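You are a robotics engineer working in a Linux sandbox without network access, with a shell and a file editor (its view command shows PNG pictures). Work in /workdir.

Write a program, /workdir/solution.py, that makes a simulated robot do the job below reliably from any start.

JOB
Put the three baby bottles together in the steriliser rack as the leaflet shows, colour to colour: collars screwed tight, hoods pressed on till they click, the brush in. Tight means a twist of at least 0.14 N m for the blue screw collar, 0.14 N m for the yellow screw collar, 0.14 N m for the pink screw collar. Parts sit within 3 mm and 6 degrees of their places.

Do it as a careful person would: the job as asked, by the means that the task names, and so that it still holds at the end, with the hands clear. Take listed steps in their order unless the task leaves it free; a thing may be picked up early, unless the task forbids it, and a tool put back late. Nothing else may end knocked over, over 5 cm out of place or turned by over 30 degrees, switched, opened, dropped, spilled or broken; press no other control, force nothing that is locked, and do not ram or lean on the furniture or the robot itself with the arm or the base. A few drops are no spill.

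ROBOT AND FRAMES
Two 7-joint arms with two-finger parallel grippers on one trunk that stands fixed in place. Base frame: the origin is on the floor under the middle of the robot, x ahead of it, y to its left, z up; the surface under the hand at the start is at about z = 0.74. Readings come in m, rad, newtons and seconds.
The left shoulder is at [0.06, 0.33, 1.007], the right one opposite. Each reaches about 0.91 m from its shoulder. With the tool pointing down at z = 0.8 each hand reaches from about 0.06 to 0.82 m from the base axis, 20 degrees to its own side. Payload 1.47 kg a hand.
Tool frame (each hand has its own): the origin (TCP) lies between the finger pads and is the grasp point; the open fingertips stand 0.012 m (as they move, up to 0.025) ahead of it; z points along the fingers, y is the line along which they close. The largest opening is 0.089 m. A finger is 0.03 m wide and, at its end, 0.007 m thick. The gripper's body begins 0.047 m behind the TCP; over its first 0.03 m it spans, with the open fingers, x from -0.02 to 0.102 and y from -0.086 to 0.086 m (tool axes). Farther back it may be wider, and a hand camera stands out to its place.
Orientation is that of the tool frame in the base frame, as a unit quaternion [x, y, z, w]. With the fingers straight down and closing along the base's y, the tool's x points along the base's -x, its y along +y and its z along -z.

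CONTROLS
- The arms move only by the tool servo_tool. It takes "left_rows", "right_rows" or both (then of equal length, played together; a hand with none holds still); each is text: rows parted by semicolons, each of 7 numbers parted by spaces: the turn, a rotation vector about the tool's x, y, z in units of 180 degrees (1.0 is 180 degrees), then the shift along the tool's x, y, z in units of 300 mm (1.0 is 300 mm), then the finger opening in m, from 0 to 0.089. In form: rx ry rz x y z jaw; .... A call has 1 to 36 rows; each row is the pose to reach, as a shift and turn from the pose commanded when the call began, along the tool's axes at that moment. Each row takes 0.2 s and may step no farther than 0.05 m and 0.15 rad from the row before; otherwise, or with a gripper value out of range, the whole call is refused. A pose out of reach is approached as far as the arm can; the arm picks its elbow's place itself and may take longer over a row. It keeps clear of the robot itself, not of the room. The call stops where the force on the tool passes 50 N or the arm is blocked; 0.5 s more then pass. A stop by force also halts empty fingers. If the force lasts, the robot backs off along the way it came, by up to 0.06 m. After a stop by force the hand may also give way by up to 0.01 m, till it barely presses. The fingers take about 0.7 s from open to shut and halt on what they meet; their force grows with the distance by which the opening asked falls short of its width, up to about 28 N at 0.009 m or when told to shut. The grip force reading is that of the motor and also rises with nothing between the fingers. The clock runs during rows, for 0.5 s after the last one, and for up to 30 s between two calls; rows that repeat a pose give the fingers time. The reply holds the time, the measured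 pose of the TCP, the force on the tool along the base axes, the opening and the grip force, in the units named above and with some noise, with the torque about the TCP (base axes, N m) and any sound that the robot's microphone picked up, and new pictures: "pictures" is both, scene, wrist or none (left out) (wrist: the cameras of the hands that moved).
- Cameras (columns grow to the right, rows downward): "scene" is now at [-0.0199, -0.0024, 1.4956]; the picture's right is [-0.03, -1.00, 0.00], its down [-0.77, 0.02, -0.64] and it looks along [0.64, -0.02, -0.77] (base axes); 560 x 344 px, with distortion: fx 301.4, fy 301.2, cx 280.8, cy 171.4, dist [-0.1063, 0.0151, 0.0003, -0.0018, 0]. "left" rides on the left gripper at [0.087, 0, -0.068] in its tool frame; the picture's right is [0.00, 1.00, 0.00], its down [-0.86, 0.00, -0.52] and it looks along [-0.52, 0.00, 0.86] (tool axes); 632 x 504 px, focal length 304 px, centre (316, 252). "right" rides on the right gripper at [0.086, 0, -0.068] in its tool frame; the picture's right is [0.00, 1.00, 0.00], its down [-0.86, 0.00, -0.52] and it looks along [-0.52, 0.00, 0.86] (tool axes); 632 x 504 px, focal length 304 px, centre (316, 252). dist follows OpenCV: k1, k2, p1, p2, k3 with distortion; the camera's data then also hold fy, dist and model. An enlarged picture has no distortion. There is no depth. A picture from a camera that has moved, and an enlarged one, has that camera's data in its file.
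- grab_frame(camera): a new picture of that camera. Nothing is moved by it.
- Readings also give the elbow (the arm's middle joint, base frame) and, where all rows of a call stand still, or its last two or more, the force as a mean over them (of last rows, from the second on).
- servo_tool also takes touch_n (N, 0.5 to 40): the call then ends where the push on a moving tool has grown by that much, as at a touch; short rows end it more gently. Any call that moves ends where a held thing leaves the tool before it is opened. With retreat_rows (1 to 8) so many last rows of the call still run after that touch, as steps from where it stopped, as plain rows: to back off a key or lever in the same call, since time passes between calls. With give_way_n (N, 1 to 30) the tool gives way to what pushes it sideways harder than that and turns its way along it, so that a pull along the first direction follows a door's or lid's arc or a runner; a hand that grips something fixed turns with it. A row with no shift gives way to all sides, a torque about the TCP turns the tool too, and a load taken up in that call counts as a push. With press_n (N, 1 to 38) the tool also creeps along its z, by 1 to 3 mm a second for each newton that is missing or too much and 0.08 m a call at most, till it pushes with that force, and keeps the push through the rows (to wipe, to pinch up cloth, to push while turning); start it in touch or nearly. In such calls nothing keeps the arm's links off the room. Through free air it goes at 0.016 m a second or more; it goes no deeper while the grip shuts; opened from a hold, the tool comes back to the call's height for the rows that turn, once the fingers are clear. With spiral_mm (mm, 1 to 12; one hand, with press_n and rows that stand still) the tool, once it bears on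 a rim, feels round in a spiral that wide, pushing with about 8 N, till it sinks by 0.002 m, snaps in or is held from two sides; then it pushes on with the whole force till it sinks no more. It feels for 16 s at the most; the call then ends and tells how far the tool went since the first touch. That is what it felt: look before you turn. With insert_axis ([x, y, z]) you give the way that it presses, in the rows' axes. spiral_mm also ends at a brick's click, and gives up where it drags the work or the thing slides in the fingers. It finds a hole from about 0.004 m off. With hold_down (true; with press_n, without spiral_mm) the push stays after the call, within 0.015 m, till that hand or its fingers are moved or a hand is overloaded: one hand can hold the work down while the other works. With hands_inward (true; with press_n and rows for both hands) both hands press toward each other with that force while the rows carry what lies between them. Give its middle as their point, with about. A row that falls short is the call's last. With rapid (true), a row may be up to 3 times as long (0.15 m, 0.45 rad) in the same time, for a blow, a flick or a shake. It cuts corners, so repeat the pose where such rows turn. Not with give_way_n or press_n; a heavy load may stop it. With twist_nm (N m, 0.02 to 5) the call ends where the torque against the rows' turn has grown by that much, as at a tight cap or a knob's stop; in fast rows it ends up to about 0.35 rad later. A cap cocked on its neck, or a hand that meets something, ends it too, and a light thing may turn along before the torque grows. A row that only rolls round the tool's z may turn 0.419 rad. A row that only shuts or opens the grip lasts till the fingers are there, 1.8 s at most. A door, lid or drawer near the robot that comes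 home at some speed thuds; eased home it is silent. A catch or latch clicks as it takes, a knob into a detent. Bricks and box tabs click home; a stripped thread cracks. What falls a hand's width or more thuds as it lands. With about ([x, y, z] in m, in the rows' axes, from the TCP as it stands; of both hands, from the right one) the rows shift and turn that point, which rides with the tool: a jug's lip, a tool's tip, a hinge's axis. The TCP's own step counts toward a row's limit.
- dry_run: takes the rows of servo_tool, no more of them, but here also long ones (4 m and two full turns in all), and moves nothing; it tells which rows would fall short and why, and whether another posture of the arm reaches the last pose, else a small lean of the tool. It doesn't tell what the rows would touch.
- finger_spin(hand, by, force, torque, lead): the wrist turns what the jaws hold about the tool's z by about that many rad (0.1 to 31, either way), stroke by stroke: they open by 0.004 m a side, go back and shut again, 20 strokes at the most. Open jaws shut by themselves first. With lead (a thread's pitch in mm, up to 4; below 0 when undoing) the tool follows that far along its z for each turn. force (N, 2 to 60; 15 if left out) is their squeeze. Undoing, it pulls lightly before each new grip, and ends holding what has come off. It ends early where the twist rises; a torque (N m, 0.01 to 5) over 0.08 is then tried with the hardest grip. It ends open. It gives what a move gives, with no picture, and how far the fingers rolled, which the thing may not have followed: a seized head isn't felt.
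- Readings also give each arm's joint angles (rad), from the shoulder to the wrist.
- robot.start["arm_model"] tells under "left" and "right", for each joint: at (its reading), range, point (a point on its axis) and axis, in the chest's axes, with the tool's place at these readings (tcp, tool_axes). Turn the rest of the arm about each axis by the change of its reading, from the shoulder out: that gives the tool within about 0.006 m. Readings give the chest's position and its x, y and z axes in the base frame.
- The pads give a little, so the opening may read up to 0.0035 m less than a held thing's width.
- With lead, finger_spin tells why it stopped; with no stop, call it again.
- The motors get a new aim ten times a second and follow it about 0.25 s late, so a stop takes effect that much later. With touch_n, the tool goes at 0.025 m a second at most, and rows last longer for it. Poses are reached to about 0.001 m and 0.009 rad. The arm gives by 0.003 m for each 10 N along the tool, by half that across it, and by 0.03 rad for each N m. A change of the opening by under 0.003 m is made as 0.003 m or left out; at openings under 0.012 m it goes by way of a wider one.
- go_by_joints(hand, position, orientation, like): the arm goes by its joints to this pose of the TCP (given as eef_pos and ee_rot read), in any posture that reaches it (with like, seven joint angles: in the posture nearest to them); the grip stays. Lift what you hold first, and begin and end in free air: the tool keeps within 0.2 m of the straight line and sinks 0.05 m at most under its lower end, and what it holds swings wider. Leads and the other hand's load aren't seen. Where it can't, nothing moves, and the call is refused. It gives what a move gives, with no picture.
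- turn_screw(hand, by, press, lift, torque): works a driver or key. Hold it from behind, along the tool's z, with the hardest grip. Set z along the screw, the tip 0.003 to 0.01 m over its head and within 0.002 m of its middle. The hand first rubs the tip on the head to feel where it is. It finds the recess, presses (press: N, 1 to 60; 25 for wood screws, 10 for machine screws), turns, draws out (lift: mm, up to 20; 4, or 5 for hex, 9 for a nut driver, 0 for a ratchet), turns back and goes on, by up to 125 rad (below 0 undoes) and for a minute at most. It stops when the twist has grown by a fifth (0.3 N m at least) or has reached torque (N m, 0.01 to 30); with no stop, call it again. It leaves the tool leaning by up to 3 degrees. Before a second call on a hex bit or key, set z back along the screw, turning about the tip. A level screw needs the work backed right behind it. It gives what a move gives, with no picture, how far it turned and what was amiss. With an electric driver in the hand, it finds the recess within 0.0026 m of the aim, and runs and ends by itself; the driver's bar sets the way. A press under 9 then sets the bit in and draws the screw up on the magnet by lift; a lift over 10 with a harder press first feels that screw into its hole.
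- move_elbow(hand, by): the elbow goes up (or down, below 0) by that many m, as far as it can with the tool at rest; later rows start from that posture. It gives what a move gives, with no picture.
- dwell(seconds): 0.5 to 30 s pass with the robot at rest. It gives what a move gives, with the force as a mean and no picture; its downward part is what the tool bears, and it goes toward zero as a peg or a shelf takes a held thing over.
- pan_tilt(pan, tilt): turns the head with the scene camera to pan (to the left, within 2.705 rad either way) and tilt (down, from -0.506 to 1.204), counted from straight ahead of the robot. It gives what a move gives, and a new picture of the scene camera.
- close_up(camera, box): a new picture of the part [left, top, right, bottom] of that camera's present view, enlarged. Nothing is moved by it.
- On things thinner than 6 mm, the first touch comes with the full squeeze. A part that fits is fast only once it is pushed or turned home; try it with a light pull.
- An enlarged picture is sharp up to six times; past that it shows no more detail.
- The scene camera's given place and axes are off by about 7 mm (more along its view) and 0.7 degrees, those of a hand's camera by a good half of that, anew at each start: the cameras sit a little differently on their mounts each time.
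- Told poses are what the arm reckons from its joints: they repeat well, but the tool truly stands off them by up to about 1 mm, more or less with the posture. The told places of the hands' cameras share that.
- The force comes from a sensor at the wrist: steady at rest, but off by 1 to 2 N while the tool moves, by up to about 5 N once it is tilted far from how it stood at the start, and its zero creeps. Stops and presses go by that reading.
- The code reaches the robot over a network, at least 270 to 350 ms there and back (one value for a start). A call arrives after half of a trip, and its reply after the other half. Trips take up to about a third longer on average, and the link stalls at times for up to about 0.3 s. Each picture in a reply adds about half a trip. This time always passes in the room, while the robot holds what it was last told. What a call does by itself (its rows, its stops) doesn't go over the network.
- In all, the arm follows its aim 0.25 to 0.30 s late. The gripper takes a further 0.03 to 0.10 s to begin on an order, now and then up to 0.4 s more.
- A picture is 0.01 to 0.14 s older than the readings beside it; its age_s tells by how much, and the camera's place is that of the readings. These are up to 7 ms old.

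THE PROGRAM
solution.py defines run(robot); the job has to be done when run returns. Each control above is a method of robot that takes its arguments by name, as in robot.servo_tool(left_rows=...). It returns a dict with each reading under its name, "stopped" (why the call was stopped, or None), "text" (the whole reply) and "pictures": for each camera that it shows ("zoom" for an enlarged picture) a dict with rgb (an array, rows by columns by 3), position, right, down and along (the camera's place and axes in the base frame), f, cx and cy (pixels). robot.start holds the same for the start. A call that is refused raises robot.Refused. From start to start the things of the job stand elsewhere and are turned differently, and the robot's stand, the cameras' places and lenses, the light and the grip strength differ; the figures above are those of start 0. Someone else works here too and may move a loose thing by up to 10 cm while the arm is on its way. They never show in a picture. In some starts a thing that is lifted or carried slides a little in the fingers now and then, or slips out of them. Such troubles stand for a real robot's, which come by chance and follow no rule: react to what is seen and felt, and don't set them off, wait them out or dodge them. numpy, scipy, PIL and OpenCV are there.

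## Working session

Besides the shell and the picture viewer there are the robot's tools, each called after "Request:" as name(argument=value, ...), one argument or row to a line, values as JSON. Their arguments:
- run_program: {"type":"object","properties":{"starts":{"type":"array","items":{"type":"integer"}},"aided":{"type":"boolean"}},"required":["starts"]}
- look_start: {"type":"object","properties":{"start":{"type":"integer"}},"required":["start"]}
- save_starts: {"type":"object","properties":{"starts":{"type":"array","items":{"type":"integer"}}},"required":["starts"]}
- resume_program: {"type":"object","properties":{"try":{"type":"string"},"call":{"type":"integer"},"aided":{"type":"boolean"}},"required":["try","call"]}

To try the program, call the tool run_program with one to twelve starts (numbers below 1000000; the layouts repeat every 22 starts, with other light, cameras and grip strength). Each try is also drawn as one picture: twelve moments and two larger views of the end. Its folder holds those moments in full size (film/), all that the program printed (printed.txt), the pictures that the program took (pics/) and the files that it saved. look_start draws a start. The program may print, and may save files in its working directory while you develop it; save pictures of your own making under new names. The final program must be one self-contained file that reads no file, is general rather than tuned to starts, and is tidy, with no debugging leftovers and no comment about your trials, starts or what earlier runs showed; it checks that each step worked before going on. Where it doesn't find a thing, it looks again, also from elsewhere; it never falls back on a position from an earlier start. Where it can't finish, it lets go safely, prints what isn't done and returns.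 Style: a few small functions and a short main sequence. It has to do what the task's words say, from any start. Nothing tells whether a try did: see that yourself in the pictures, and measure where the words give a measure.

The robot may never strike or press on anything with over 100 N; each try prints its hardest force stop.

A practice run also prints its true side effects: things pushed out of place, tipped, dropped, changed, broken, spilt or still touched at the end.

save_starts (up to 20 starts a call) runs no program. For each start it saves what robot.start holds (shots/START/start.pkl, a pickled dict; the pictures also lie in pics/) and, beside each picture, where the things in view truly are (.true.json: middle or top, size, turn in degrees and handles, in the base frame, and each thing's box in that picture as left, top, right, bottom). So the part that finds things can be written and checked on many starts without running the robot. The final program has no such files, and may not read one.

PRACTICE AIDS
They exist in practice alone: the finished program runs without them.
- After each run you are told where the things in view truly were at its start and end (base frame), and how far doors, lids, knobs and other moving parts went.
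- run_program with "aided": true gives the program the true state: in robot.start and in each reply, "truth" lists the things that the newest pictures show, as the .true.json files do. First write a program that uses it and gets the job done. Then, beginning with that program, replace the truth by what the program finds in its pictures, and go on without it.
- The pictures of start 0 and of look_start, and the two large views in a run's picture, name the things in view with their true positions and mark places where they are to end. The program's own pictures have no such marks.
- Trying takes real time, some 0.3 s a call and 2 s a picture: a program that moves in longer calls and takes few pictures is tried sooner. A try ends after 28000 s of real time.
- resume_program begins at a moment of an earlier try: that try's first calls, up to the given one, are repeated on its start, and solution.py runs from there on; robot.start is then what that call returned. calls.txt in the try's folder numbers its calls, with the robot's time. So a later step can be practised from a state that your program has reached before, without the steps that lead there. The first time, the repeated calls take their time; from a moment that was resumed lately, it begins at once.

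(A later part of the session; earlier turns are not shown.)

```bash
cd /workdir && ./sm 045; cat t3; ls runs/045_start12
```

```text
--- runs/045_start12 refused 0 offposture 0 OOR 0
#309 TROUBLE the part does not sit in its place
Not done: nothing
real 1870 s, sim 1354.0 s
--- runs/045_start23 refused 0 offposture 0 OOR 0
Not done: nothing
real 1671 s, sim 1217.4 s
--- runs/045_start24 refused 0 offposture 0 OOR 1
#81 TROUBLE the part does not sit in its place
Not done: nothing
real 1807 s, sim 1352.4 s
--- runs/045_start25 refused 0 offposture 0 OOR 0
#116 TROUBLE the teat is not where it was
Not done: nothing
real 1690 s, sim 1234.2 s
--- runs/045_start26 refused 0 offposture 0 OOR 0
#117 TROUBLE the teat is not where it was
Not done: nothing
real 1757 s, sim 1303.9 s
--- runs/045_start27 refused 0 offposture 0 OOR 0
Not done: nothing
real 1686 s, sim 1194.8 s
--- runs/045_start30 refused 0 offposture 0 OOR 0
#352 TROUBLE the pink hood is not where it was
Not done: nothing
real 1679 s, sim 1215.8 s
--- runs/045_start32 refused 2 offposture 0 OOR 1
#49 TROUBLE the pink bottle had to be moved first
#166 TROUBLE the teat is not where it was
Not done: nothing
real 1752 s, sim 1347.1 s
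#!/bin/bash
# t3 run from to [width]: compact trace with fits (first of each group of held fits), no joints
awk -v a=$2 -v b=$3 '/^#/{n=substr($1,2)+0} n>=a&&n<=b' runs/$1/trace.txt | grep "^#\|fit[0-9]\|way [lr]\|TROUBLE\|==\|survey\|REFUSED" | grep -v "left_rows.*right_rows" | sed -E "s/ M=\[[^]]*\]//g; s/ g=[0-9.]+//g; s/ t=[0-9.]+ real=[0-9]+//; s/ +/ /g; s/, /,/g; s/'//g; s/servo //; s/(l|r)[a-z]*_rows: /\1/; s/pictures: wrist/pic/; s/touch_n: /T/; s/the force on the tool changed.*/TOUCH/; s/ \((left|right) hand\)//; s/ q=\[[^]]*\]//; s/hand: //; s/(REFUSED).*/\1/" | awk '/fit[0-9]+ held/{n++; if(n%4!=1) next} 1' | cut -c1-${4:-140}
calls.txt
ck_0005.pkl
ck_0020.pkl
ck_0035.pkl
ck_0050.pkl
ck_0064.pkl
ck_0080.pkl
ck_0094.pkl
ck_0109.pkl
ck_0124.pkl
ck_0138.pkl
ck_0153.pkl
ck_0169.pkl
ck_0184.pkl
ck_0198.pkl
ck_0242.pkl
ck_0319.pkl
ck_0364.pkl
ck_0384.pkl
ck_0400.pkl
ck_0415.pkl
ck_0429.pkl
ck_0435.pkl
ck_0442.pkl
film
film.png
pics
printed.txt
solution.py
trace.txt
v
```

View /workdir/runs/045_start12/film.png

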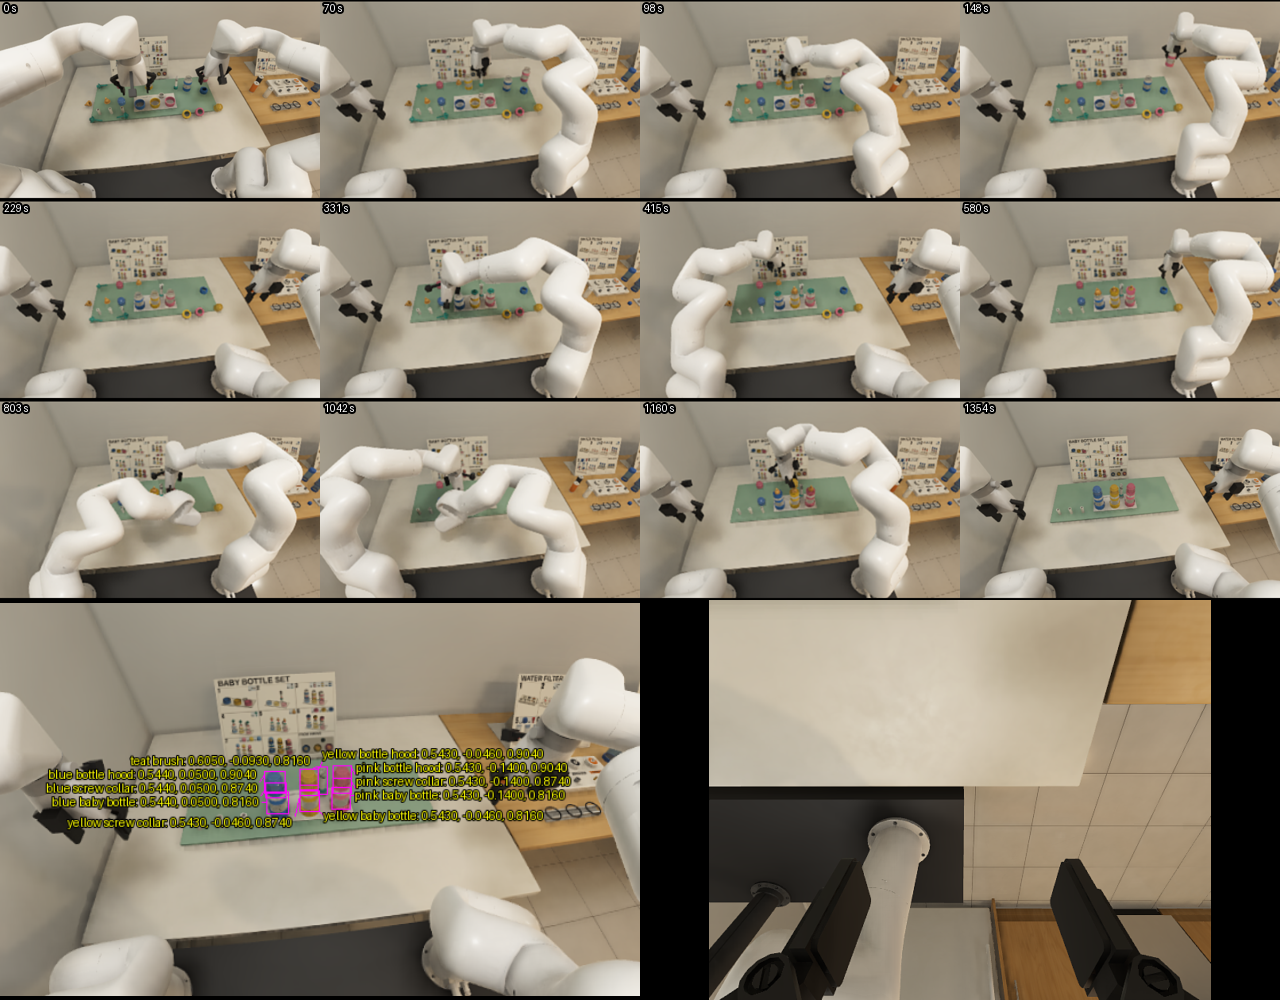

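```bash
cd /workdir && ./t3 045_start12 296 335 170; echo; ./t3 045_start24 66 110 170
```

```text
#296 {r10,twist_nm: 0.08} p=[0.541,-0.1382,0.886] F=[-2.4,5.3,-0.4] w=0.0518 
#297 {r1} p=[0.5411,-0.1366,0.8862] F=[0.4,0.0,-0.2] w=0.0624 
#298 {r13} p=[0.5446,-0.1456,0.8863] F=[0.3,0.0,-0.7] w=0.0624 
#299 {r1} p=[0.5439,-0.145,0.8865] F=[-3.1,0.3,0.6] w=0.0531 
#300 {r15,twist_nm: 0.08} p=[0.5422,-0.143,0.8864] F=[-0.5,0.2,-0.2] w=0.0528 stopped in row 6: the torque grew by the amount asked; the commanded pose is now the measure
#301 {r1} p=[0.5419,-0.1428,0.8864] F=[-0.4,0.6,-0.5] w=0.0528 
#302 {r1} p=[0.542,-0.1427,0.8864] F=[-0.7,1.1,-0.6] w=0.0528 
#303 {r8,twist_nm: 0.08} p=[0.5414,-0.1415,0.886] F=[-0.4,0.5,-0.6] w=0.0528 stopped in row 4: the torque grew by the amount asked; the commanded pose is now the measured
#304 {r1} p=[0.5413,-0.1412,0.8859] F=[0.0,0.3,0.0] w=0.0528 
#305 {r1} p=[0.5411,-0.1408,0.886] F=[-0.2,1.5,-0.5] w=0.0528 
#306 {r1} p=[0.541,-0.1406,0.886] F=[0.5,2.5,-0.2] w=0.0528 
#307 {r1} p=[0.5409,-0.1404,0.886] F=[0.9,2.7,-0.5] w=0.0528 
#308 {r1} p=[0.5416,-0.1418,0.8862] F=[0.6,-0.2,-0.3] w=0.0634 
#309 {pic,r7} p=[0.5405,-0.1418,1.0061] F=[0.7,-0.4,-0.5] w=0.0634 
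 fit243 pink collar n=1 was=0.19 score=0.48 d=[ 4.3 0.4 -3.1] rot=0.2 err=[-0.1 -0.9 -4.1] tilt 0.2/4
 fit244 pink collar n=1 was=0.19 score=0.64 d=[6.4 0.9 5.4] rot=5.1 err=[ 2.1 -0.4 4.4] tilt 5.1/4
 TROUBLE the part does not sit in its place
#310 go_by {right} p=[0.2999,-0.4561,1.0597] F=[0.4,0.0,-0.4] w=0.0634 
#311 {l1} p=[0.5359,-0.1429,0.8244] F=[2.6,1.3,-0.9] w=0.0653 
#312 {pic,l7} p=[0.4657,-0.161,0.9002] F=[2.7,1.6,-1.1] w=0.0653 
#313 {l1} p=[0.4662,-0.1601,0.9241] F=[2.3,1.6,-1.2] w=0.0653 
#314 go_by {left} p=[0.3,0.3644,1.0603] F=[0.1,-0.5,0.0] w=0.0653 
 fit245 pink collar n=4 was=0.31 score=0.85 d=[-0.8 -0.3 -5.6] rot=0.3 err=[-0.1 0.4 0.4] tilt 0.3/0
 fit246 pink collar n=4 was=0.31 score=0.85 d=[-0.8 -0.3 -5.7] rot=1.3 err=[-0.1 0.4 0.3] tilt 1.3/0
 fit247 yellow collar n=4 was=0.68 score=0.74 d=[ 0.5 -0.2 1. ] rot=0.6 err=[0.1 0.5 1. ] tilt 0.6/0
 fit248 yellow collar n=4 was=0.68 score=0.75 d=[ 0.5 -0.2 1. ] rot=2.1 err=[0.1 0.5 1. ] tilt 2.1/0
 fit249 blue collar n=3 was=0.74 score=0.89 d=[-0.7 -0.1 0.7] rot=0.2 err=[-0.2 -0.4 0.7] tilt 0.2/0
 fit250 blue collar n=3 was=0.74 score=0.89 d=[-0.7 -0.1 0.7] rot=0.8 err=[-0.3 -0.4 0.7] tilt 0.8/0
 survey #319 rack [ 0.5426 -0.0453 0.76 ] 3 loose; 14 done
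 == screwing blue #319
 way left cost=1.1 w=0.052 slant=0 tilt=0 p=[0.5425 0.0497 0.8918]
#320 go_by {left} p=[0.2997,0.3642,1.061] F=[-0.3,-0.1,0.2] w=0.089 
#321 go_by {right} p=[0.4649,0.0708,0.8977] F=[-0.3,-0.1,-0.4] w=0.089 
#322 {pic,r2} p=[0.4649,0.0704,0.8974] F=[-0.4,-0.1,-0.7] w=0.0646 
 fit251 blue bottle n=1 was=0.21 score=0.89 d=[-1.1 0.2 -1.4] rot=0.0 err=[-0.6 -0.1 -1.4] tilt 0.0/0
#323 {pic,r3,T6} p=[0.4938,0.0627,0.8408] F=[-0.2,0.2,-0.4] w=0.0646 
 fit252 blue bottle n=2 was=0.82 score=0.90 d=[-0.5 0.2 0.2] rot=0.0 err=[-1.1 0.1 -1.2] tilt 0.0/0
#324 {r2,T6} p=[0.5393,0.0502,0.8222] F=[-0.4,-0.3,-1.0] w=0.0646 
#325 {r1} p=[0.5391,0.0502,0.8224] F=[-0.7,-0.3,-0.9] w=0.0544 
#326 go_by {left} p=[0.5422,0.0503,1.012] F=[-0.1,-0.8,-0.2] w=0.089 
#327 {pic,l2} p=[0.5421,0.0503,1.012] F=[0.1,-0.8,-0.3] w=0.0621 
 fit253 blue collar n=1 was=0.72 score=0.82 d=[ 0.3 -0.2 1.5] rot=0.0 err=[ 0.8 -0.5 1.5] tilt 0.0/0
#328 {pic,l3,T6} p=[0.5427,0.0497,0.9384] F=[0.1,-0.4,0.0] w=0.0621 
 fit254 blue collar n=2 was=0.87 score=0.87 d=[-0.1 0.1 0. ] rot=0.0 err=[ 0.7 -0.5 1.5] tilt 0.0/0
#329 {l2,T6} p=[0.5421,0.0493,0.8932] F=[0.0,-0.6,0.0] w=0.0621 
#330 {l1} p=[0.5422,0.049,0.8936] F=[0.2,-0.6,0.2] w=0.0528 
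#331 {l15,twist_nm: 0.08} p=[0.5424,0.0494,0.8927] F=[0.1,0.0,-0.1] w=0.0528 
#332 {l1} p=[0.5424,0.0494,0.8927] F=[0.2,-0.1,0.0] w=0.0621 
#333 {l13} p=[0.5424,0.0494,0.8926] F=[0.2,-0.5,-0.2] w=0.0621 
#334 {l1} p=[0.5425,0.0496,0.8928] F=[0.1,-0.8,-0.1] w=0.0528 
#335 {l15,twist_nm: 0.08} p=[0.5426,0.0492,0.8916] F=[0.0,-0.6,-0.1] w=0.0528 

#66 {pic,r7} p=[0.5433,0.0992,0.9592] F=[0.2,-0.1,0.0] w=0.0645 
 fit69 blue bottle n=1 was=0.67 score=0.73 d=[0.1 0.6 0.4] rot=0.1 err=[0.3 0.2 0.4] tilt 0.1/0
 fit70 blue bottle n=1 was=0.67 score=0.74 d=[0.6 1.1 2.6] rot=0.2 err=[0.7 0.6 2.6] tilt 0.2/0
 == vent yellow #66
#67 go_by {right} p=[0.2999,-0.4061,1.0599] F=[0.1,0.1,0.4] w=0.0645 
#68 go_by {left} p=[0.6087,0.4096,0.9372] F=[0.0,-0.1,0.2] w=0.0649 
#69 {pic,l2} p=[0.6095,0.4097,0.9363] F=[0.3,-0.3,0.2] w=0.0499 
 fit71 vent n=1 was=0.32 score=0.36 d=[-0.4 -0.6 0. ] rot=0.0 err=[-0.2 -0.5 0.7] tilt 0.0/0
#70 {pic,l3,T6} p=[0.6088,0.4084,0.8613] F=[0.1,-0.3,0.4] w=0.0499 
 fit72 vent n=2 was=0.52 score=0.51 d=[-0. 0.2 -0. ] rot=0.0 err=[-0.2 -0.2 0.7] tilt 0.0/0
#71 {l2,T6} p=[0.6082,0.4087,0.8166] F=[0.1,-0.4,0.5] w=0.0499 
#72 {l1} p=[0.6087,0.409,0.8171] F=[0.2,-1.0,2.8] w=0.0387 
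#73 {pic,l4} p=[0.6083,0.409,0.866] F=[0.1,-0.3,0.3] w=0.0387 
 fit73 held vent n=1 was=0.59 score=0.64 d=[-0.6 -0.4 -0.8] rot=0.3 err=[-1.3 -0.7 -1.4] tilt 0.3/0
 way left cost=0.6 w=0.040 slant=0 tilt=0 p=[0.5437 0.0032 0.8914]
#74 {l2} p=[0.6082,0.4091,0.9166] F=[0.3,-0.1,0.0] w=0.0387 
#75 go_by {left} p=[0.5435,0.0029,1.0347] F=[0.5,-0.2,0.0] w=0.0387 
#76 {pic,l2} p=[0.5436,0.0034,1.0348] F=[0.1,-0.1,0.1] w=0.0387 
 fit77 held vent n=1 was=0.63 score=0.65 d=[-0.1 0.4 -0.4] rot=0.2 err=[-1.4 1. -1. ] tilt 0.3/1
 fit81 yellow bottle n=1 was=0.67 score=0.71 d=[ 0.1 -0.6 1.5] rot=0.0 err=[ 0.8 -0.1 1.5] tilt 0.0/0
#77 {pic,l3,T6} p=[0.5438,0.0019,0.96] F=[0.2,-0.3,0.1] w=0.0387 
 fit82 held vent n=1 was=0.63 score=0.64 d=[ 0. 0.1 -0.2] rot=0.0 err=[-1.2 1.5 -0.9] tilt 0.3/1
 fit86 yellow bottle n=2 was=0.59 score=0.66 d=[0.3 0.4 0.8] rot=0.0 err=[1.1 0.3 0.8] tilt 0.0/0
#78 {l1,T6} p=[0.544,0.0033,0.9602] F=[0.2,-0.2,0.2] w=0.0387 
#79 {l2,T6} p=[0.5449,0.0021,0.8961] F=[-0.1,-0.3,1.0] w=0.0387 stopped in row 2: TOUCH
#80 {l1} p=[0.5446,0.0022,0.896] F=[0.2,-0.3,0.2] w=0.0495 
#81 {pic,l7} p=[0.5447,0.0022,1.0163] F=[0.4,-0.4,0.3] w=0.0495 
 fit87 vent n=1 was=0.74 score=0.76 d=[-0.4 0.3 -1.1] rot=0.1 err=[-3.3 2.6 -4.1] tilt 0.1/8
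 fit88 vent n=1 was=0.74 score=0.85 d=[ 3.9 -2.7 4. ] rot=8.7 err=[ 1. -0.4 1. ] tilt 8.8/8
 TROUBLE the part does not sit in its place
#82 go_by {left} p=[0.2996,0.4143,1.0596] F=[0.2,-0.3,0.7] w=0.0495 
 fit89 pink bottle n=4 was=0.63 score=0.84 d=[-0.1 0.3 1.6] rot=0.1 err=[ 0.5 -0.6 1.6] tilt 0.1/0
 fit90 pink bottle n=4 was=0.63 score=0.84 d=[-0.1 0.3 1.7] rot=0.3 err=[ 0.5 -0.6 1.7] tilt 0.3/0
 fit91 yellow bottle n=4 was=0.75 score=0.78 d=[ 0. -0.3 1. ] rot=0.0 err=[ 1.3 -0.2 1. ] tilt 0.0/0
 fit92 yellow bottle n=4 was=0.75 score=0.78 d=[ 0. -0.3 1. ] rot=0.1 err=[ 1.3 -0.2 1. ] tilt 0.1/0
 fit93 blue bottle n=3 was=0.57 score=0.69 d=[-0. 0.8 0.2] rot=0.1 err=[-0.2 -0.1 0.2] tilt 0.1/0
 fit94 blue bottle n=3 was=0.57 score=0.69 d=[0. 0.8 0.4] rot=0.2 err=[-0.1 -0. 0.4] tilt 0.2/0
 survey #87 rack [0.5432 0.0031 0.76 ] 12 loose; 4 done
 == vent pink #87
#88 go_by {left} p=[0.2995,0.4139,1.0597] F=[0.3,-0.5,0.5] w=0.0884 
#89 go_by {right} p=[0.534,0.0034,1.0286] F=[0.0,-0.2,-0.1] w=0.0889 
#90 {pic,r2} p=[0.5341,0.0024,1.029] F=[0.0,-0.1,0.0] w=0.0268 
 fit95 vent n=1 was=0.56 score=0.66 d=[ 0.7 -0.7 -1.8] rot=3.4 err=[ 0.7 1. -0.3] tilt 8.5/8
#91 {pic,r3,T6} p=[0.5323,0.0004,0.9519] F=[0.0,-0.1,0.3] w=0.0268 
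 fit96 vent n=2 was=0.78 score=0.80 d=[-0.2 -0.5 0.8] rot=2.8 err=[0.5 0.5 0.5] tilt 7.8/8
#92 {r2,T6} p=[0.5395,0.0032,0.9081] F=[-0.2,-0.2,0.1] w=0.0268 
#93 {r1} p=[0.5396,0.0034,0.9079] F=[0.0,-0.1,0.2] w=0.0172 
#94 {pic,r4} p=[0.5397,0.0036,0.9578] F=[0.2,-0.1,-0.4] w=0.0172 
 fit97 held vent n=1 was=0.51 score=0.71 d=[-3.9 -3.4 -4.5] rot=5.2 err=[-3.5 -3.1 -4.1] tilt 6.2/8
 way right cost=0.0 w=0.017 slant=5 tilt=5 p=[ 0.5439 -0.0917 0.9092]
#95 {r2} p=[0.5392,0.003,1.0078] F=[0.4,0.0,-0.3] w=0.0172 
#96 go_by {right} p=[0.5406,-0.0927,1.0521] F=[0.1,-0.1,0.2] w=0.0172 
#97 {pic,r2} p=[0.5397,-0.0951,1.0533] F=[0.0,-0.1,-0.1] w=0.0172 
 fit101 held vent n=1 was=0.72 score=0.72 d=[ 0. 0.1 -0. ] rot=0.1 err=[-4.3 -1.9 -4. ] tilt 0.4/4
 fit105 yellow bottle n=1 was=0.53 score=0.69 d=[0.1 0.5 1.4] rot=0.0 err=[1.3 0.7 1.4] tilt 0.0/0
#98 {pic,r3,T6} p=[0.5422,-0.0911,0.9774] F=[-0.1,0.2,0.1] w=0.0172 
 fit106 held vent n=1 was=0.70 score=0.72 d=[-0.3 -0. -0.5] rot=0.1 err=[-4.2 -2.5 -4.4] tilt 0.3/4
 fit110 yellow bottle n=2 was=0.61 score=0.67 d=[0.4 0.1 1. ] rot=0.0 err=[1.7 0.8 1. ] tilt 0.0/0
#99 {r1,T6} p=[0.5446,-0.0913,0.9777] F=[-0.3,0.1,0.2] w=0.0172 
#100 {r2,T6} p=[0.5445,-0.091,0.9083] F=[-0.7,-0.4,5.0] w=0.0172 
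#101 {r1} p=[0.5443,-0.0911,0.9083] F=[-0.2,-0.2,0.3] w=0.0268 
#102 {pic,r7} p=[0.5369,-0.0956,1.0254] F=[-0.1,-0.3,0.1] w=0.0268 
 fit111 vent n=1 was=0.42 score=0.79 d=[-1.8 -1.4 -2. ] rot=0.1 err=[-1.4 -1.7 -2. ] tilt 0.1/0
 fit112 vent n=1 was=0.42 score=0.79 d=[-0.9 0.4 -0.9] rot=4.6 err=[-0.5 0.1 -0.9] tilt 4.6/0
 == vent blue #102
#103 go_by {right} p=[0.2997,-0.4059,1.0593] F=[0.0,0.1,0.0] w=0.0268 
#104 go_by {left} p=[0.6298,0.2386,0.9063] F=[0.0,-0.5,0.2] w=0.0884 
#105 {pic,l2} p=[0.6298,0.2385,0.9063] F=[0.3,-0.2,0.2] w=0.0495 
 fit113 vent n=1 was=0.63 score=0.80 d=[0.5 0.6 1.2] rot=1.6 err=[ 1.1 -0.5 2.9] tilt 74.0/74
#106 {pic,l3,T6} p=[0.634,0.2279,0.8345] F=[0.1,-0.3,0.4] w=0.0495 
 fit114 vent n=2 was=0.80 score=0.81 d=[-0.2 -0.1 0.2] rot=0.5 err=[ 0.9 -0.6 3. ] tilt 74.5/74
#107 {l2,T6} p=[0.6385,0.2186,0.7874] F=[0.0,-0.3,0.7] w=0.0495 
#108 {l1} p=[0.6384,0.2191,0.7875] F=[0.1,-0.4,0.5] w=0.0385 
#109 {pic,l4} p=[0.6384,0.2189,0.8373] F=[0.0,-0.4,0.2] w=0.0385 
 fit115 held vent n=1 was=0.67 score=0.78 d=[-0.2 0.1 0.5] rot=0.8 err=[ 0.4 -0.3 1.2] tilt 73.7/74
 way left cost=1.7 w=0.040 slant=59 tilt=59 p=[0.5382 0.0873 0.8824]
#110 {l3} p=[0.6385,0.219,0.937] F=[0.2,-0.4,-0.2] w=0.0385 
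```

```bash
cd /workdir && ./t3 045_start25 110 130 150 | head -30; echo; ./t3 045_start26 112 128 150 | head -24; echo; ./t3 045_start30 348 362 150 | head -24; echo; ./t3 045_start32 160 175 150 | head -24
```

```text
#110 {l1,T6} p=[0.5514,0.1631,0.9463] F=[-1.4,-0.1,1.7] w=0.0385 
#111 {l2,T6} p=[0.5514,0.1625,0.893] F=[-1.6,0.2,3.2] w=0.0385 stopped in row 2: TOUCH
#112 {l1} p=[0.5515,0.1626,0.8928] F=[-1.4,-0.3,2.0] w=0.05 
#113 {pic,l7} p=[0.5869,0.2315,0.9529] F=[-1.4,-0.2,1.8] w=0.05 
 fit123 vent n=1 was=0.39 score=0.55 d=[-1.1 -0.2 0.5] rot=0.0 err=[1.5 0.8 0.5] tilt 0.0/0
 fit124 vent n=1 was=0.39 score=0.65 d=[-0.5 0.6 0.8] rot=3.7 err=[2.1 1.6 0.8] tilt 3.7/0
 == teat yellow #113
#114 go_by {left} p=[0.6374,0.4233,0.9058] F=[0.0,0.1,0.2] w=0.05 
#115 {pic,l2} p=[0.6374,0.4231,0.9061] F=[0.2,0.0,0.0] w=0.04 
 fit125 teat n=1 was=0.56 score=0.65 d=[-0.4 -0.7 -0. ] rot=0.0 err=[-0.9 0.5 0.2] tilt 0.0/0
#116 {pic,l3,T6} p=[0.6372,0.422,0.8308] F=[0.2,0.3,0.0] w=0.04 
 fit126 teat n=2 was=0.35 score=0.35 d=[ 0. 0. -0.] rot=0.0 err=[18.1 62.5 0.2] tilt 0.0/0
 TROUBLE the teat is not where it was
#117 {l1} p=[0.6373,0.4221,0.8311] F=[0.1,0.1,0.1] w=0.05 
#118 {pic,l7} p=[0.6372,0.4219,0.9515] F=[0.2,0.1,-0.1] w=0.05 
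#119 go_by {left} p=[0.2995,0.4641,1.0598] F=[0.2,0.3,0.0] w=0.05 
 fit127 vent n=4 was=0.77 score=0.95 d=[ 0.3 -0.3 1.3] rot=0.1 err=[0.4 0.1 1.3] tilt 0.1/0
 fit128 vent n=4 was=0.77 score=0.95 d=[ 0.2 -0.6 1.4] rot=0.9 err=[ 0.2 -0.2 1.4] tilt 0.9/0
 fit129 vent n=3 was=0.89 score=0.93 d=[0.4 0. 1.2] rot=0.0 err=[0.2 0.4 1.2] tilt 0.0/0
 fit130 vent n=3 was=0.89 score=0.93 d=[0.2 0.1 1.2] rot=0.6 err=[-0. 0.5 1.2] tilt 0.6/0
 fit131 vent n=3 was=0.75 score=0.85 d=[-0.1 0.3 1. ] rot=0.0 err=[ 0.4 -0.3 1. ] tilt 0.0/0
 fit132 vent n=3 was=0.75 score=0.85 d=[0.1 0.4 1. ] rot=0.5 err=[ 0.6 -0.2 1. ] tilt 0.5/0
 survey #124 rack [0.5428 0.0534 0.76 ] 9 loose; 7 done
 == teat pink #124
#125 go_by {right} p=[0.3,-0.3561,1.0604] F=[0.2,0.2,0.0] w=0.0887 
#126 go_by {left} p=[0.4635,0.2152,0.9057] F=[0.1,0.4,0.1] w=0.0887 
#127 {pic,l2} p=[0.4635,0.2143,0.9058] F=[-0.1,0.4,-0.1] w=0.0405 
 fit133 teat n=1 was=0.58 score=0.58 d=[0.1 0.4 0. ] rot=0.0 err=[-0.1 0.8 0.2] tilt 0.0/0
#128 {pic,l3,T6} p=[0.4634,0.2145,0.8309] F=[0.1,0.2,-0.1] w=0.0405 
 fit134 teat n=2 was=0.69 score=0.70 d=[ 0.2 -0.4 0. ] rot=0.0 err=[0.1 0.4 0.2] tilt 0.0/0

#112 {l2,T6} p=[0.5489,0.1128,0.8981] F=[0.3,-0.8,1.0] w=0.0384 stopped in row 2: TOUCH
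#113 {l1} p=[0.5489,0.1128,0.8981] F=[0.4,-1.2,0.2] w=0.0504 
#114 {pic,l7} p=[0.5769,0.1722,0.9841] F=[0.3,-1.0,-0.1] w=0.0504 
 fit123 vent n=1 was=0.66 score=0.82 d=[-0.6 1.1 1. ] rot=0.0 err=[1.3 1.9 1. ] tilt 0.0/0
 fit124 vent n=1 was=0.66 score=0.84 d=[0.2 3.9 3.8] rot=5.6 err=[2.1 4.8 3.8] tilt 5.6/0
 == teat yellow #114
#115 go_by {left} p=[0.647,0.3666,0.9054] F=[0.8,-0.8,0.0] w=0.0504 
#116 {pic,l2} p=[0.6469,0.3663,0.9062] F=[1.0,-0.6,-0.1] w=0.0405 
 fit125 teat n=1 was=0.63 score=0.73 d=[-0.1 0.9 0. ] rot=0.0 err=[-0.6 1.6 0.1] tilt 0.0/0
#117 {pic,l3,T6} p=[0.6465,0.3673,0.8307] F=[0.3,-0.7,-0.2] w=0.0405 
 fit126 teat n=2 was=0.40 score=0.40 d=[-0. -0. 0.] rot=0.0 err=[-63.6 6.6 0.1] tilt 0.0/0
 TROUBLE the teat is not where it was
#118 {l1} p=[0.6466,0.3673,0.8308] F=[0.3,-0.5,-0.1] w=0.0504 
#119 {pic,l7} p=[0.6462,0.3675,0.9514] F=[0.3,-0.7,0.0] w=0.0504 
#120 go_by {left} p=[0.3001,0.4139,1.06] F=[0.6,-0.6,-0.1] w=0.0504 
 fit127 vent n=4 was=0.56 score=0.89 d=[-0.2 0.7 1.3] rot=0.1 err=[-0.3 -0.2 1.3] tilt 0.1/0
 fit128 vent n=4 was=0.56 score=0.89 d=[-0.1 0.5 1.3] rot=0.5 err=[-0.2 -0.3 1.3] tilt 0.5/0
 fit129 vent n=4 was=0.68 score=0.83 d=[0.3 0.6 0.9] rot=0.1 err=[-0.1 -0.2 0.9] tilt 0.1/0
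 fit130 vent n=4 was=0.68 score=0.85 d=[1.5 1.6 1.8] rot=4.3 err=[1.2 0.7 1.8] tilt 4.3/0
 fit131 vent n=2 was=0.21 score=0.58 d=[-0.7 2.1 0.3] rot=0.0 err=[-0.4 0.3 0.3] tilt 0.0/0
 fit132 vent n=2 was=0.21 score=0.58 d=[-0.8 2.8 -0.1] rot=1.4 err=[-0.4 0.9 -0.1] tilt 1.4/0
 survey #125 rack [0.5426 0.0031 0.76 ] 9 loose; 7 done
 == teat pink #125
#126 go_by {left} p=[0.3001,0.4141,1.0602] F=[0.5,-0.6,0.2] w=0.0888 

#348 {pic,r7} p=[0.5947,0.0048,1.0364] F=[0.4,0.4,-0.1] w=0.06 
 fit267 yellow hood n=1 was=0.63 score=0.77 d=[1. 0.5 0.5] rot=0.1 err=[ 0.9 -0.3 0.5] tilt 0.1/0
 fit268 yellow hood n=1 was=0.63 score=0.78 d=[1. 0.6 0.6] rot=0.5 err=[ 0.9 -0.3 0.6] tilt 0.5/0
 == hood pink #348
#349 go_by {right} p=[0.2995,-0.4063,1.0598] F=[0.8,0.5,0.2] w=0.06 
#350 go_by {left} p=[0.5655,0.3377,0.9042] F=[-1.0,-0.1,-0.1] w=0.0631 
#351 {pic,l2} p=[0.5655,0.3378,0.9043] F=[-0.9,-0.1,0.0] w=0.0593 
 fit269 pink hood n=1 was=0.48 score=0.91 d=[0.8 1.3 0.1] rot=0.0 err=[-0.1 0.8 0.4] tilt 0.0/0
#352 {pic,l3,T6} p=[0.5681,0.3301,0.8304] F=[-0.9,-0.2,0.0] w=0.0593 
 fit270 pink hood n=2 was=0.47 score=0.47 d=[ 0. -0. 0.1] rot=0.0 err=[-81.1 44.8 0.4] tilt 0.0/0
 TROUBLE the pink hood is not where it was
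#353 {l1} p=[0.5681,0.3302,0.8307] F=[-0.8,-0.1,-0.1] w=0.0692 
#354 {pic,l7} p=[0.5628,0.3497,0.9481] F=[-0.9,-0.1,-0.2] w=0.0692 
#355 go_by {left} p=[0.3002,0.414,1.0601] F=[-0.5,-0.2,0.1] w=0.0692 
 fit271 pink collar n=4 was=0.46 score=0.78 d=[-1.4 -0.5 2.2] rot=0.5 err=[0.9 0.2 2.2] tilt 0.5/0
 fit272 pink collar n=4 was=0.46 score=0.78 d=[-1.3 -0.4 2.2] rot=1.8 err=[1. 0.3 2.2] tilt 1.8/0
 fit273 yellow hood n=4 was=0.56 score=0.61 d=[-0.2 0.3 1.9] rot=0.5 err=[0. 0. 1.9] tilt 0.5/0
 fit274 yellow hood n=4 was=0.56 score=0.61 d=[-0.4 0.2 1.9] rot=2.3 err=[-0.1 -0.1 1.9] tilt 2.3/0
 fit275 blue collar n=3 was=0.64 score=0.72 d=[-0.3 0. 1.6] rot=0.1 err=[-0.1 0.7 1.6] tilt 0.1/0
 fit276 blue collar n=3 was=0.64 score=0.72 d=[-0.2 0. 1.7] rot=1.0 err=[-0.1 0.7 1.7] tilt 1.0/0
 survey #360 rack [0.5942 0.0047 0.76 ] 2 loose; 17 done
 == hood blue #360
#361 go_by {right} p=[0.3,-0.4063,1.0601] F=[0.5,0.5,0.1] w=0.0889 
#362 go_by {left} p=[0.7636,0.1656,0.9051] F=[-0.7,-0.2,0.1] w=0.0889 

#160 {l1,T6} p=[0.5407,-0.0386,0.9317] F=[-0.7,-0.1,0.1] w=0.0207 
#161 {l1,T6} p=[0.5409,-0.0387,0.922] F=[-0.3,-0.2,0.5] w=0.0207 stopped in row 1: TOUCH
#162 {l1} p=[0.5409,-0.0385,0.9219] F=[-0.5,0.0,0.0] w=0.04 
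#163 {pic,l7} p=[0.524,-0.0264,1.0389] F=[-0.6,-0.1,0.0] w=0.04 
 fit167 teat n=1 was=0.53 score=0.73 d=[ 1. -0.5 1.7] rot=0.0 err=[-0.4 0.4 1.7] tilt 0.0/0
 fit168 teat n=1 was=0.53 score=0.72 d=[ 1. -1.9 -0.5] rot=4.3 err=[-0.4 -1. -0.5] tilt 4.3/0
 == teat blue #163
#164 go_by {left} p=[0.4383,0.4375,0.8989] F=[-0.6,-0.4,0.2] w=0.04 
#165 {pic,l2} p=[0.4405,0.4369,0.8997] F=[-0.5,0.0,0.2] w=0.04 
 fit169 teat n=1 was=0.70 score=0.83 d=[0.6 0.5 0.2] rot=0.3 err=[0.7 0.9 1.8] tilt 27.0/27
#166 {pic,l3,T6} p=[0.441,0.4285,0.8261] F=[-0.6,0.2,0.1] w=0.04 
 fit170 teat n=2 was=0.43 score=0.43 d=[0. 0. 0.] rot=0.0 err=[34.7 64.9 7.8] tilt 27.0/0
 TROUBLE the teat is not where it was
#167 {l1} p=[0.441,0.4286,0.8262] F=[-0.5,0.0,0.3] w=0.0499 
#168 {pic,l7} p=[0.4409,0.4491,0.9439] F=[-0.5,0.2,0.2] w=0.0499 
#169 go_by {left} p=[0.3002,0.4645,1.0599] F=[-0.5,0.2,0.4] w=0.0499 
 fit171 teat n=2 was=0.59 score=0.70 d=[ 0.6 -1.1 1.2] rot=0.1 err=[-0.4 0.1 1.2] tilt 0.1/0
 fit172 teat n=2 was=0.59 score=0.72 d=[ 0.7 -1.1 1.2] rot=1.0 err=[-0.4 0.1 1.2] tilt 1.0/0
 fit173 teat n=3 was=0.41 score=0.72 d=[-0.1 -2. 0.7] rot=0.0 err=[-0.7 0.2 0.7] tilt 0.0/0
 fit174 teat n=3 was=0.41 score=0.72 d=[-0. -2.1 0.7] rot=0.2 err=[-0.7 0.1 0.7] tilt 0.2/0
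 fit175 vent n=4 was=0.51 score=0.79 d=[ 0.7 -1.2 1.6] rot=0.1 err=[ 0.3 -0. 1.6] tilt 0.1/0
 fit176 vent n=4 was=0.51 score=0.79 d=[ 0.6 -1. 1.6] rot=0.7 err=[0.2 0.2 1.6] tilt 0.7/0
 survey #174 rack [0.5423 0.0552 0.76 ] 7 loose; 9 done
 == teat blue #174
```

```bash
cd /workdir && ./t3 045_start12 242 298 150 | awk 'NR<32 || NR%1==0' | cut -c1-120
```

```text
#242 {pic,l7} p=[0.4636,-0.046,0.8979] F=[2.5,1.5,-0.1] w=0.0653 
 == screwing pink #242
 way right cost=1.4 w=0.052 slant=0 tilt=0 p=[ 0.5436 -0.1413 0.8918]
#243 {l1} p=[0.4637,-0.0457,0.9227] F=[2.5,1.5,-0.1] w=0.0653 
#244 go_by {left} p=[0.4657,-0.1622,0.9232] F=[2.4,1.3,-1.0] w=0.0653 
#245 {pic,l2} p=[0.4662,-0.1617,0.8975] F=[2.5,1.2,-1.0] w=0.0653 
 fit239 pink bottle n=1 was=0.46 score=0.81 d=[-1.6 -0.2 -0.5] rot=0.0 err=[-1. -0.5 -0.5] tilt 0.0/0
#246 {pic,l3,T6} p=[0.4943,-0.154,0.8418] F=[2.2,1.3,-0.6] w=0.0653 
 fit240 pink bottle n=2 was=0.82 score=0.84 d=[-0.6 -0.2 0.2] rot=0.0 err=[-1.6 -0.7 -0.3] tilt 0.0/0
#247 {l2,T6} p=[0.5349,-0.1438,0.8232] F=[2.0,1.4,-1.0] w=0.0653 
#248 {l1} p=[0.5346,-0.1436,0.8232] F=[2.0,1.5,-1.1] w=0.0541 
#249 go_by {right} p=[0.5436,-0.1426,1.0122] F=[0.3,0.2,-0.6] w=0.0627 
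#250 {pic,r2} p=[0.5435,-0.1404,1.0122] F=[0.1,0.4,-0.4] w=0.0627 
 fit241 pink collar n=1 was=0.63 score=0.86 d=[-0.5 1.2 1.1] rot=0.0 err=[0.2 0.8 1.1] tilt 0.0/0
#251 {pic,r3,T6} p=[0.5432,-0.1397,0.9373] F=[-0.1,0.2,0.2] w=0.0627 
 fit242 pink collar n=2 was=0.82 score=0.86 d=[ 0.1 -0.5 -0.6] rot=0.0 err=[0.3 0.4 0.5] tilt 0.0/0
#252 {r2,T6} p=[0.543,-0.1396,0.892] F=[0.0,0.3,-0.4] w=0.0627 
#253 {r1} p=[0.5433,-0.1395,0.8928] F=[0.3,-0.2,1.8] w=0.0528 
#254 {r15,twist_nm: 0.08} p=[0.5443,-0.1414,0.8917] F=[1.9,-3.3,3.0] w=0.0528 
#255 {r1} p=[0.5444,-0.1419,0.8916] F=[0.2,0.1,-0.3] w=0.0621 
#256 {r13} p=[0.5418,-0.1384,0.8905] F=[0.0,0.0,-0.2] w=0.0621 
#257 {r1} p=[0.5429,-0.139,0.8918] F=[2.8,-0.5,1.1] w=0.0518 
#258 {r15,twist_nm: 0.08} p=[0.544,-0.1416,0.8909] F=[5.8,-4.1,1.1] w=0.0518 
#259 {r1} p=[0.5441,-0.1421,0.8908] F=[0.1,0.2,0.1] w=0.0624 
#260 {r13} p=[0.5411,-0.1377,0.89] F=[0.3,0.1,0.3] w=0.0624 
#261 {r1} p=[0.5426,-0.1384,0.8903] F=[3.4,-0.4,0.4] w=0.0528 
#262 {r15,twist_nm: 0.08} p=[0.5441,-0.1414,0.8899] F=[5.7,-4.4,-0.1] w=0.0528 
#263 {r1} p=[0.5446,-0.1431,0.8896] F=[0.4,0.1,-0.4] w=0.0621 
#264 {r13} p=[0.5401,-0.135,0.8891] F=[0.6,0.1,-0.8] w=0.0621 
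#265 {r1} p=[0.5424,-0.1364,0.8907] F=[4.4,-1.0,1.1] w=0.0528 
#266 {r15,twist_nm: 0.08} p=[0.5446,-0.1417,0.8903] F=[7.1,-7.8,0.4] w=0.0528 
#267 {r1} p=[0.5448,-0.1435,0.89] F=[0.2,-0.2,-0.5] w=0.0621 
#268 {r13} p=[0.5387,-0.1323,0.8866] F=[1.9,-1.3,-0.2] w=0.0624 
#269 {r1} p=[0.5413,-0.1338,0.8888] F=[7.5,-2.0,0.8] w=0.0531 
#270 {r15,twist_nm: 0.08} p=[0.5428,-0.1406,0.8876] F=[7.4,-10.8,1.8] w=0.0518 
#271 {r1} p=[0.5434,-0.1433,0.8873] F=[0.5,0.2,-0.1] w=0.0624 
#272 {r13} p=[0.5384,-0.1302,0.8865] F=[1.6,-1.2,-0.4] w=0.0627 
#273 {r1} p=[0.5414,-0.1315,0.8888] F=[6.3,-2.5,0.9] w=0.0531 
#274 {r15,twist_nm: 0.08} p=[0.5436,-0.1337,0.8889] F=[0.7,-0.5,-0.1] w=0.0531 stopped in row 6: the torque grew by the 
#275 {r1} p=[0.544,-0.1342,0.8889] F=[1.1,-1.1,-0.6] w=0.0531 
#276 {r1} p=[0.5445,-0.1349,0.8889] F=[2.9,-0.8,-0.7] w=0.0531 
#277 {r1} p=[0.5446,-0.1353,0.8889] F=[2.7,-2.0,-0.7] w=0.0531 
#278 {r8,twist_nm: 0.08} p=[0.546,-0.1385,0.8887] F=[0.8,-0.4,-0.5] w=0.0528 stopped in row 5: the torque grew by the am
#279 {r1} p=[0.5461,-0.139,0.8886] F=[1.0,-1.3,-0.1] w=0.0528 
#280 {r1} p=[0.5459,-0.1394,0.8886] F=[0.4,-1.7,-0.4] w=0.0528 
#281 {r3,twist_nm: 0.08} p=[0.5462,-0.1407,0.8884] F=[-0.9,-4.8,0.3] w=0.0528 
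#282 {r1} p=[0.5458,-0.1417,0.8883] F=[0.5,-0.1,-0.4] w=0.0621 
#283 {r13} p=[0.5422,-0.1386,0.8875] F=[-0.7,1.1,-0.7] w=0.0624 
#284 {r1} p=[0.5409,-0.1371,0.8881] F=[-4.9,0.9,2.7] w=0.0525 
#285 {r15,twist_nm: 0.08} p=[0.5424,-0.1379,0.8875] F=[-1.9,2.0,1.6] w=0.0525 
#286 {r1} p=[0.5432,-0.1383,0.886] F=[0.1,-0.3,-0.2] w=0.0614 
#287 {r13} p=[0.5428,-0.1405,0.8866] F=[0.5,0.0,-0.2] w=0.0614 
#288 {r1} p=[0.5413,-0.1399,0.887] F=[-2.3,0.9,0.6] w=0.0528 
#289 {r15,twist_nm: 0.08} p=[0.5406,-0.1377,0.8861] F=[-3.2,3.5,1.9] w=0.0528 
#290 {r1} p=[0.5404,-0.1366,0.8862] F=[0.4,0.2,-0.4] w=0.0614 
#291 {r13} p=[0.5452,-0.1445,0.8859] F=[-0.2,-0.1,0.0] w=0.0621 
#292 {r1} p=[0.5434,-0.142,0.8867] F=[-6.3,0.1,3.5] w=0.0518 
#293 {r15,twist_nm: 0.08} p=[0.5423,-0.1412,0.8868] F=[0.3,-0.2,-0.3] w=0.0518 stopped in row 5: the torque grew by the 
#294 {r1} p=[0.5422,-0.141,0.8868] F=[0.1,0.2,-0.2] w=0.0518 
#295 {r1} p=[0.5421,-0.1409,0.8867] F=[-0.2,0.4,-0.6] w=0.0518 
#296 {r10,twist_nm: 0.08} p=[0.541,-0.1382,0.886] F=[-2.4,5.3,-0.4] w=0.0518 
#297 {r1} p=[0.5411,-0.1366,0.8862] F=[0.4,0.0,-0.2] w=0.0624 
#298 {r13} p=[0.5446,-0.1456,0.8863] F=[0.3,0.0,-0.7] w=0.0624 
```

```bash
cd /workdir && cat runs/04[2-5]*/trace.txt | grep "^#" | sed -E 's/.*q=\[[^]]*\] ?//; s/[0-9.]+/N/g' | cut -c1-260 | sort | uniq -c | sort -rn | head -30
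```

```text
   6390 
    127 stopped in row N (left hand): the force on the tool changed by as much as was asked; the commanded pose now lies on the row's line, as far along as the tool got
     47 stopped in row N (right hand): the force on the tool changed by as much as was asked; the commanded pose now lies on the row's line, as far along as the tool got
     39 heard: snap
     30 stopped in row N (left hand): the torque grew by the amount asked; the commanded pose is now the measured one
     23 stopped in row N (right hand): the torque grew by the amount asked; the commanded pose is now the measured one
      6 left hand out of reach, approached as far as the arm can: row N (row N: the arm is stretched; short by N m and N rad)
      2 heard: thud
      1 stopped (left hand): the held thing left the tool; the commanded pose is now the measured one OFFPOSTURE like=[N, N, -N, N, -N, N, -N]
      1 right hand out of reach, approached as far as the arm can: row N (row N: joint N at its end (N is at the shoulder); short by N m and N rad)
```

```bash
cd /workdir && sed -n 255,258p runs/045_start12/calls.txt | cut -c1-400
```

```text
255 784.4 s servo_tool
256 787.9 s servo_tool
257 789.9 s servo_tool
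258 795.3 s servo_tool
```

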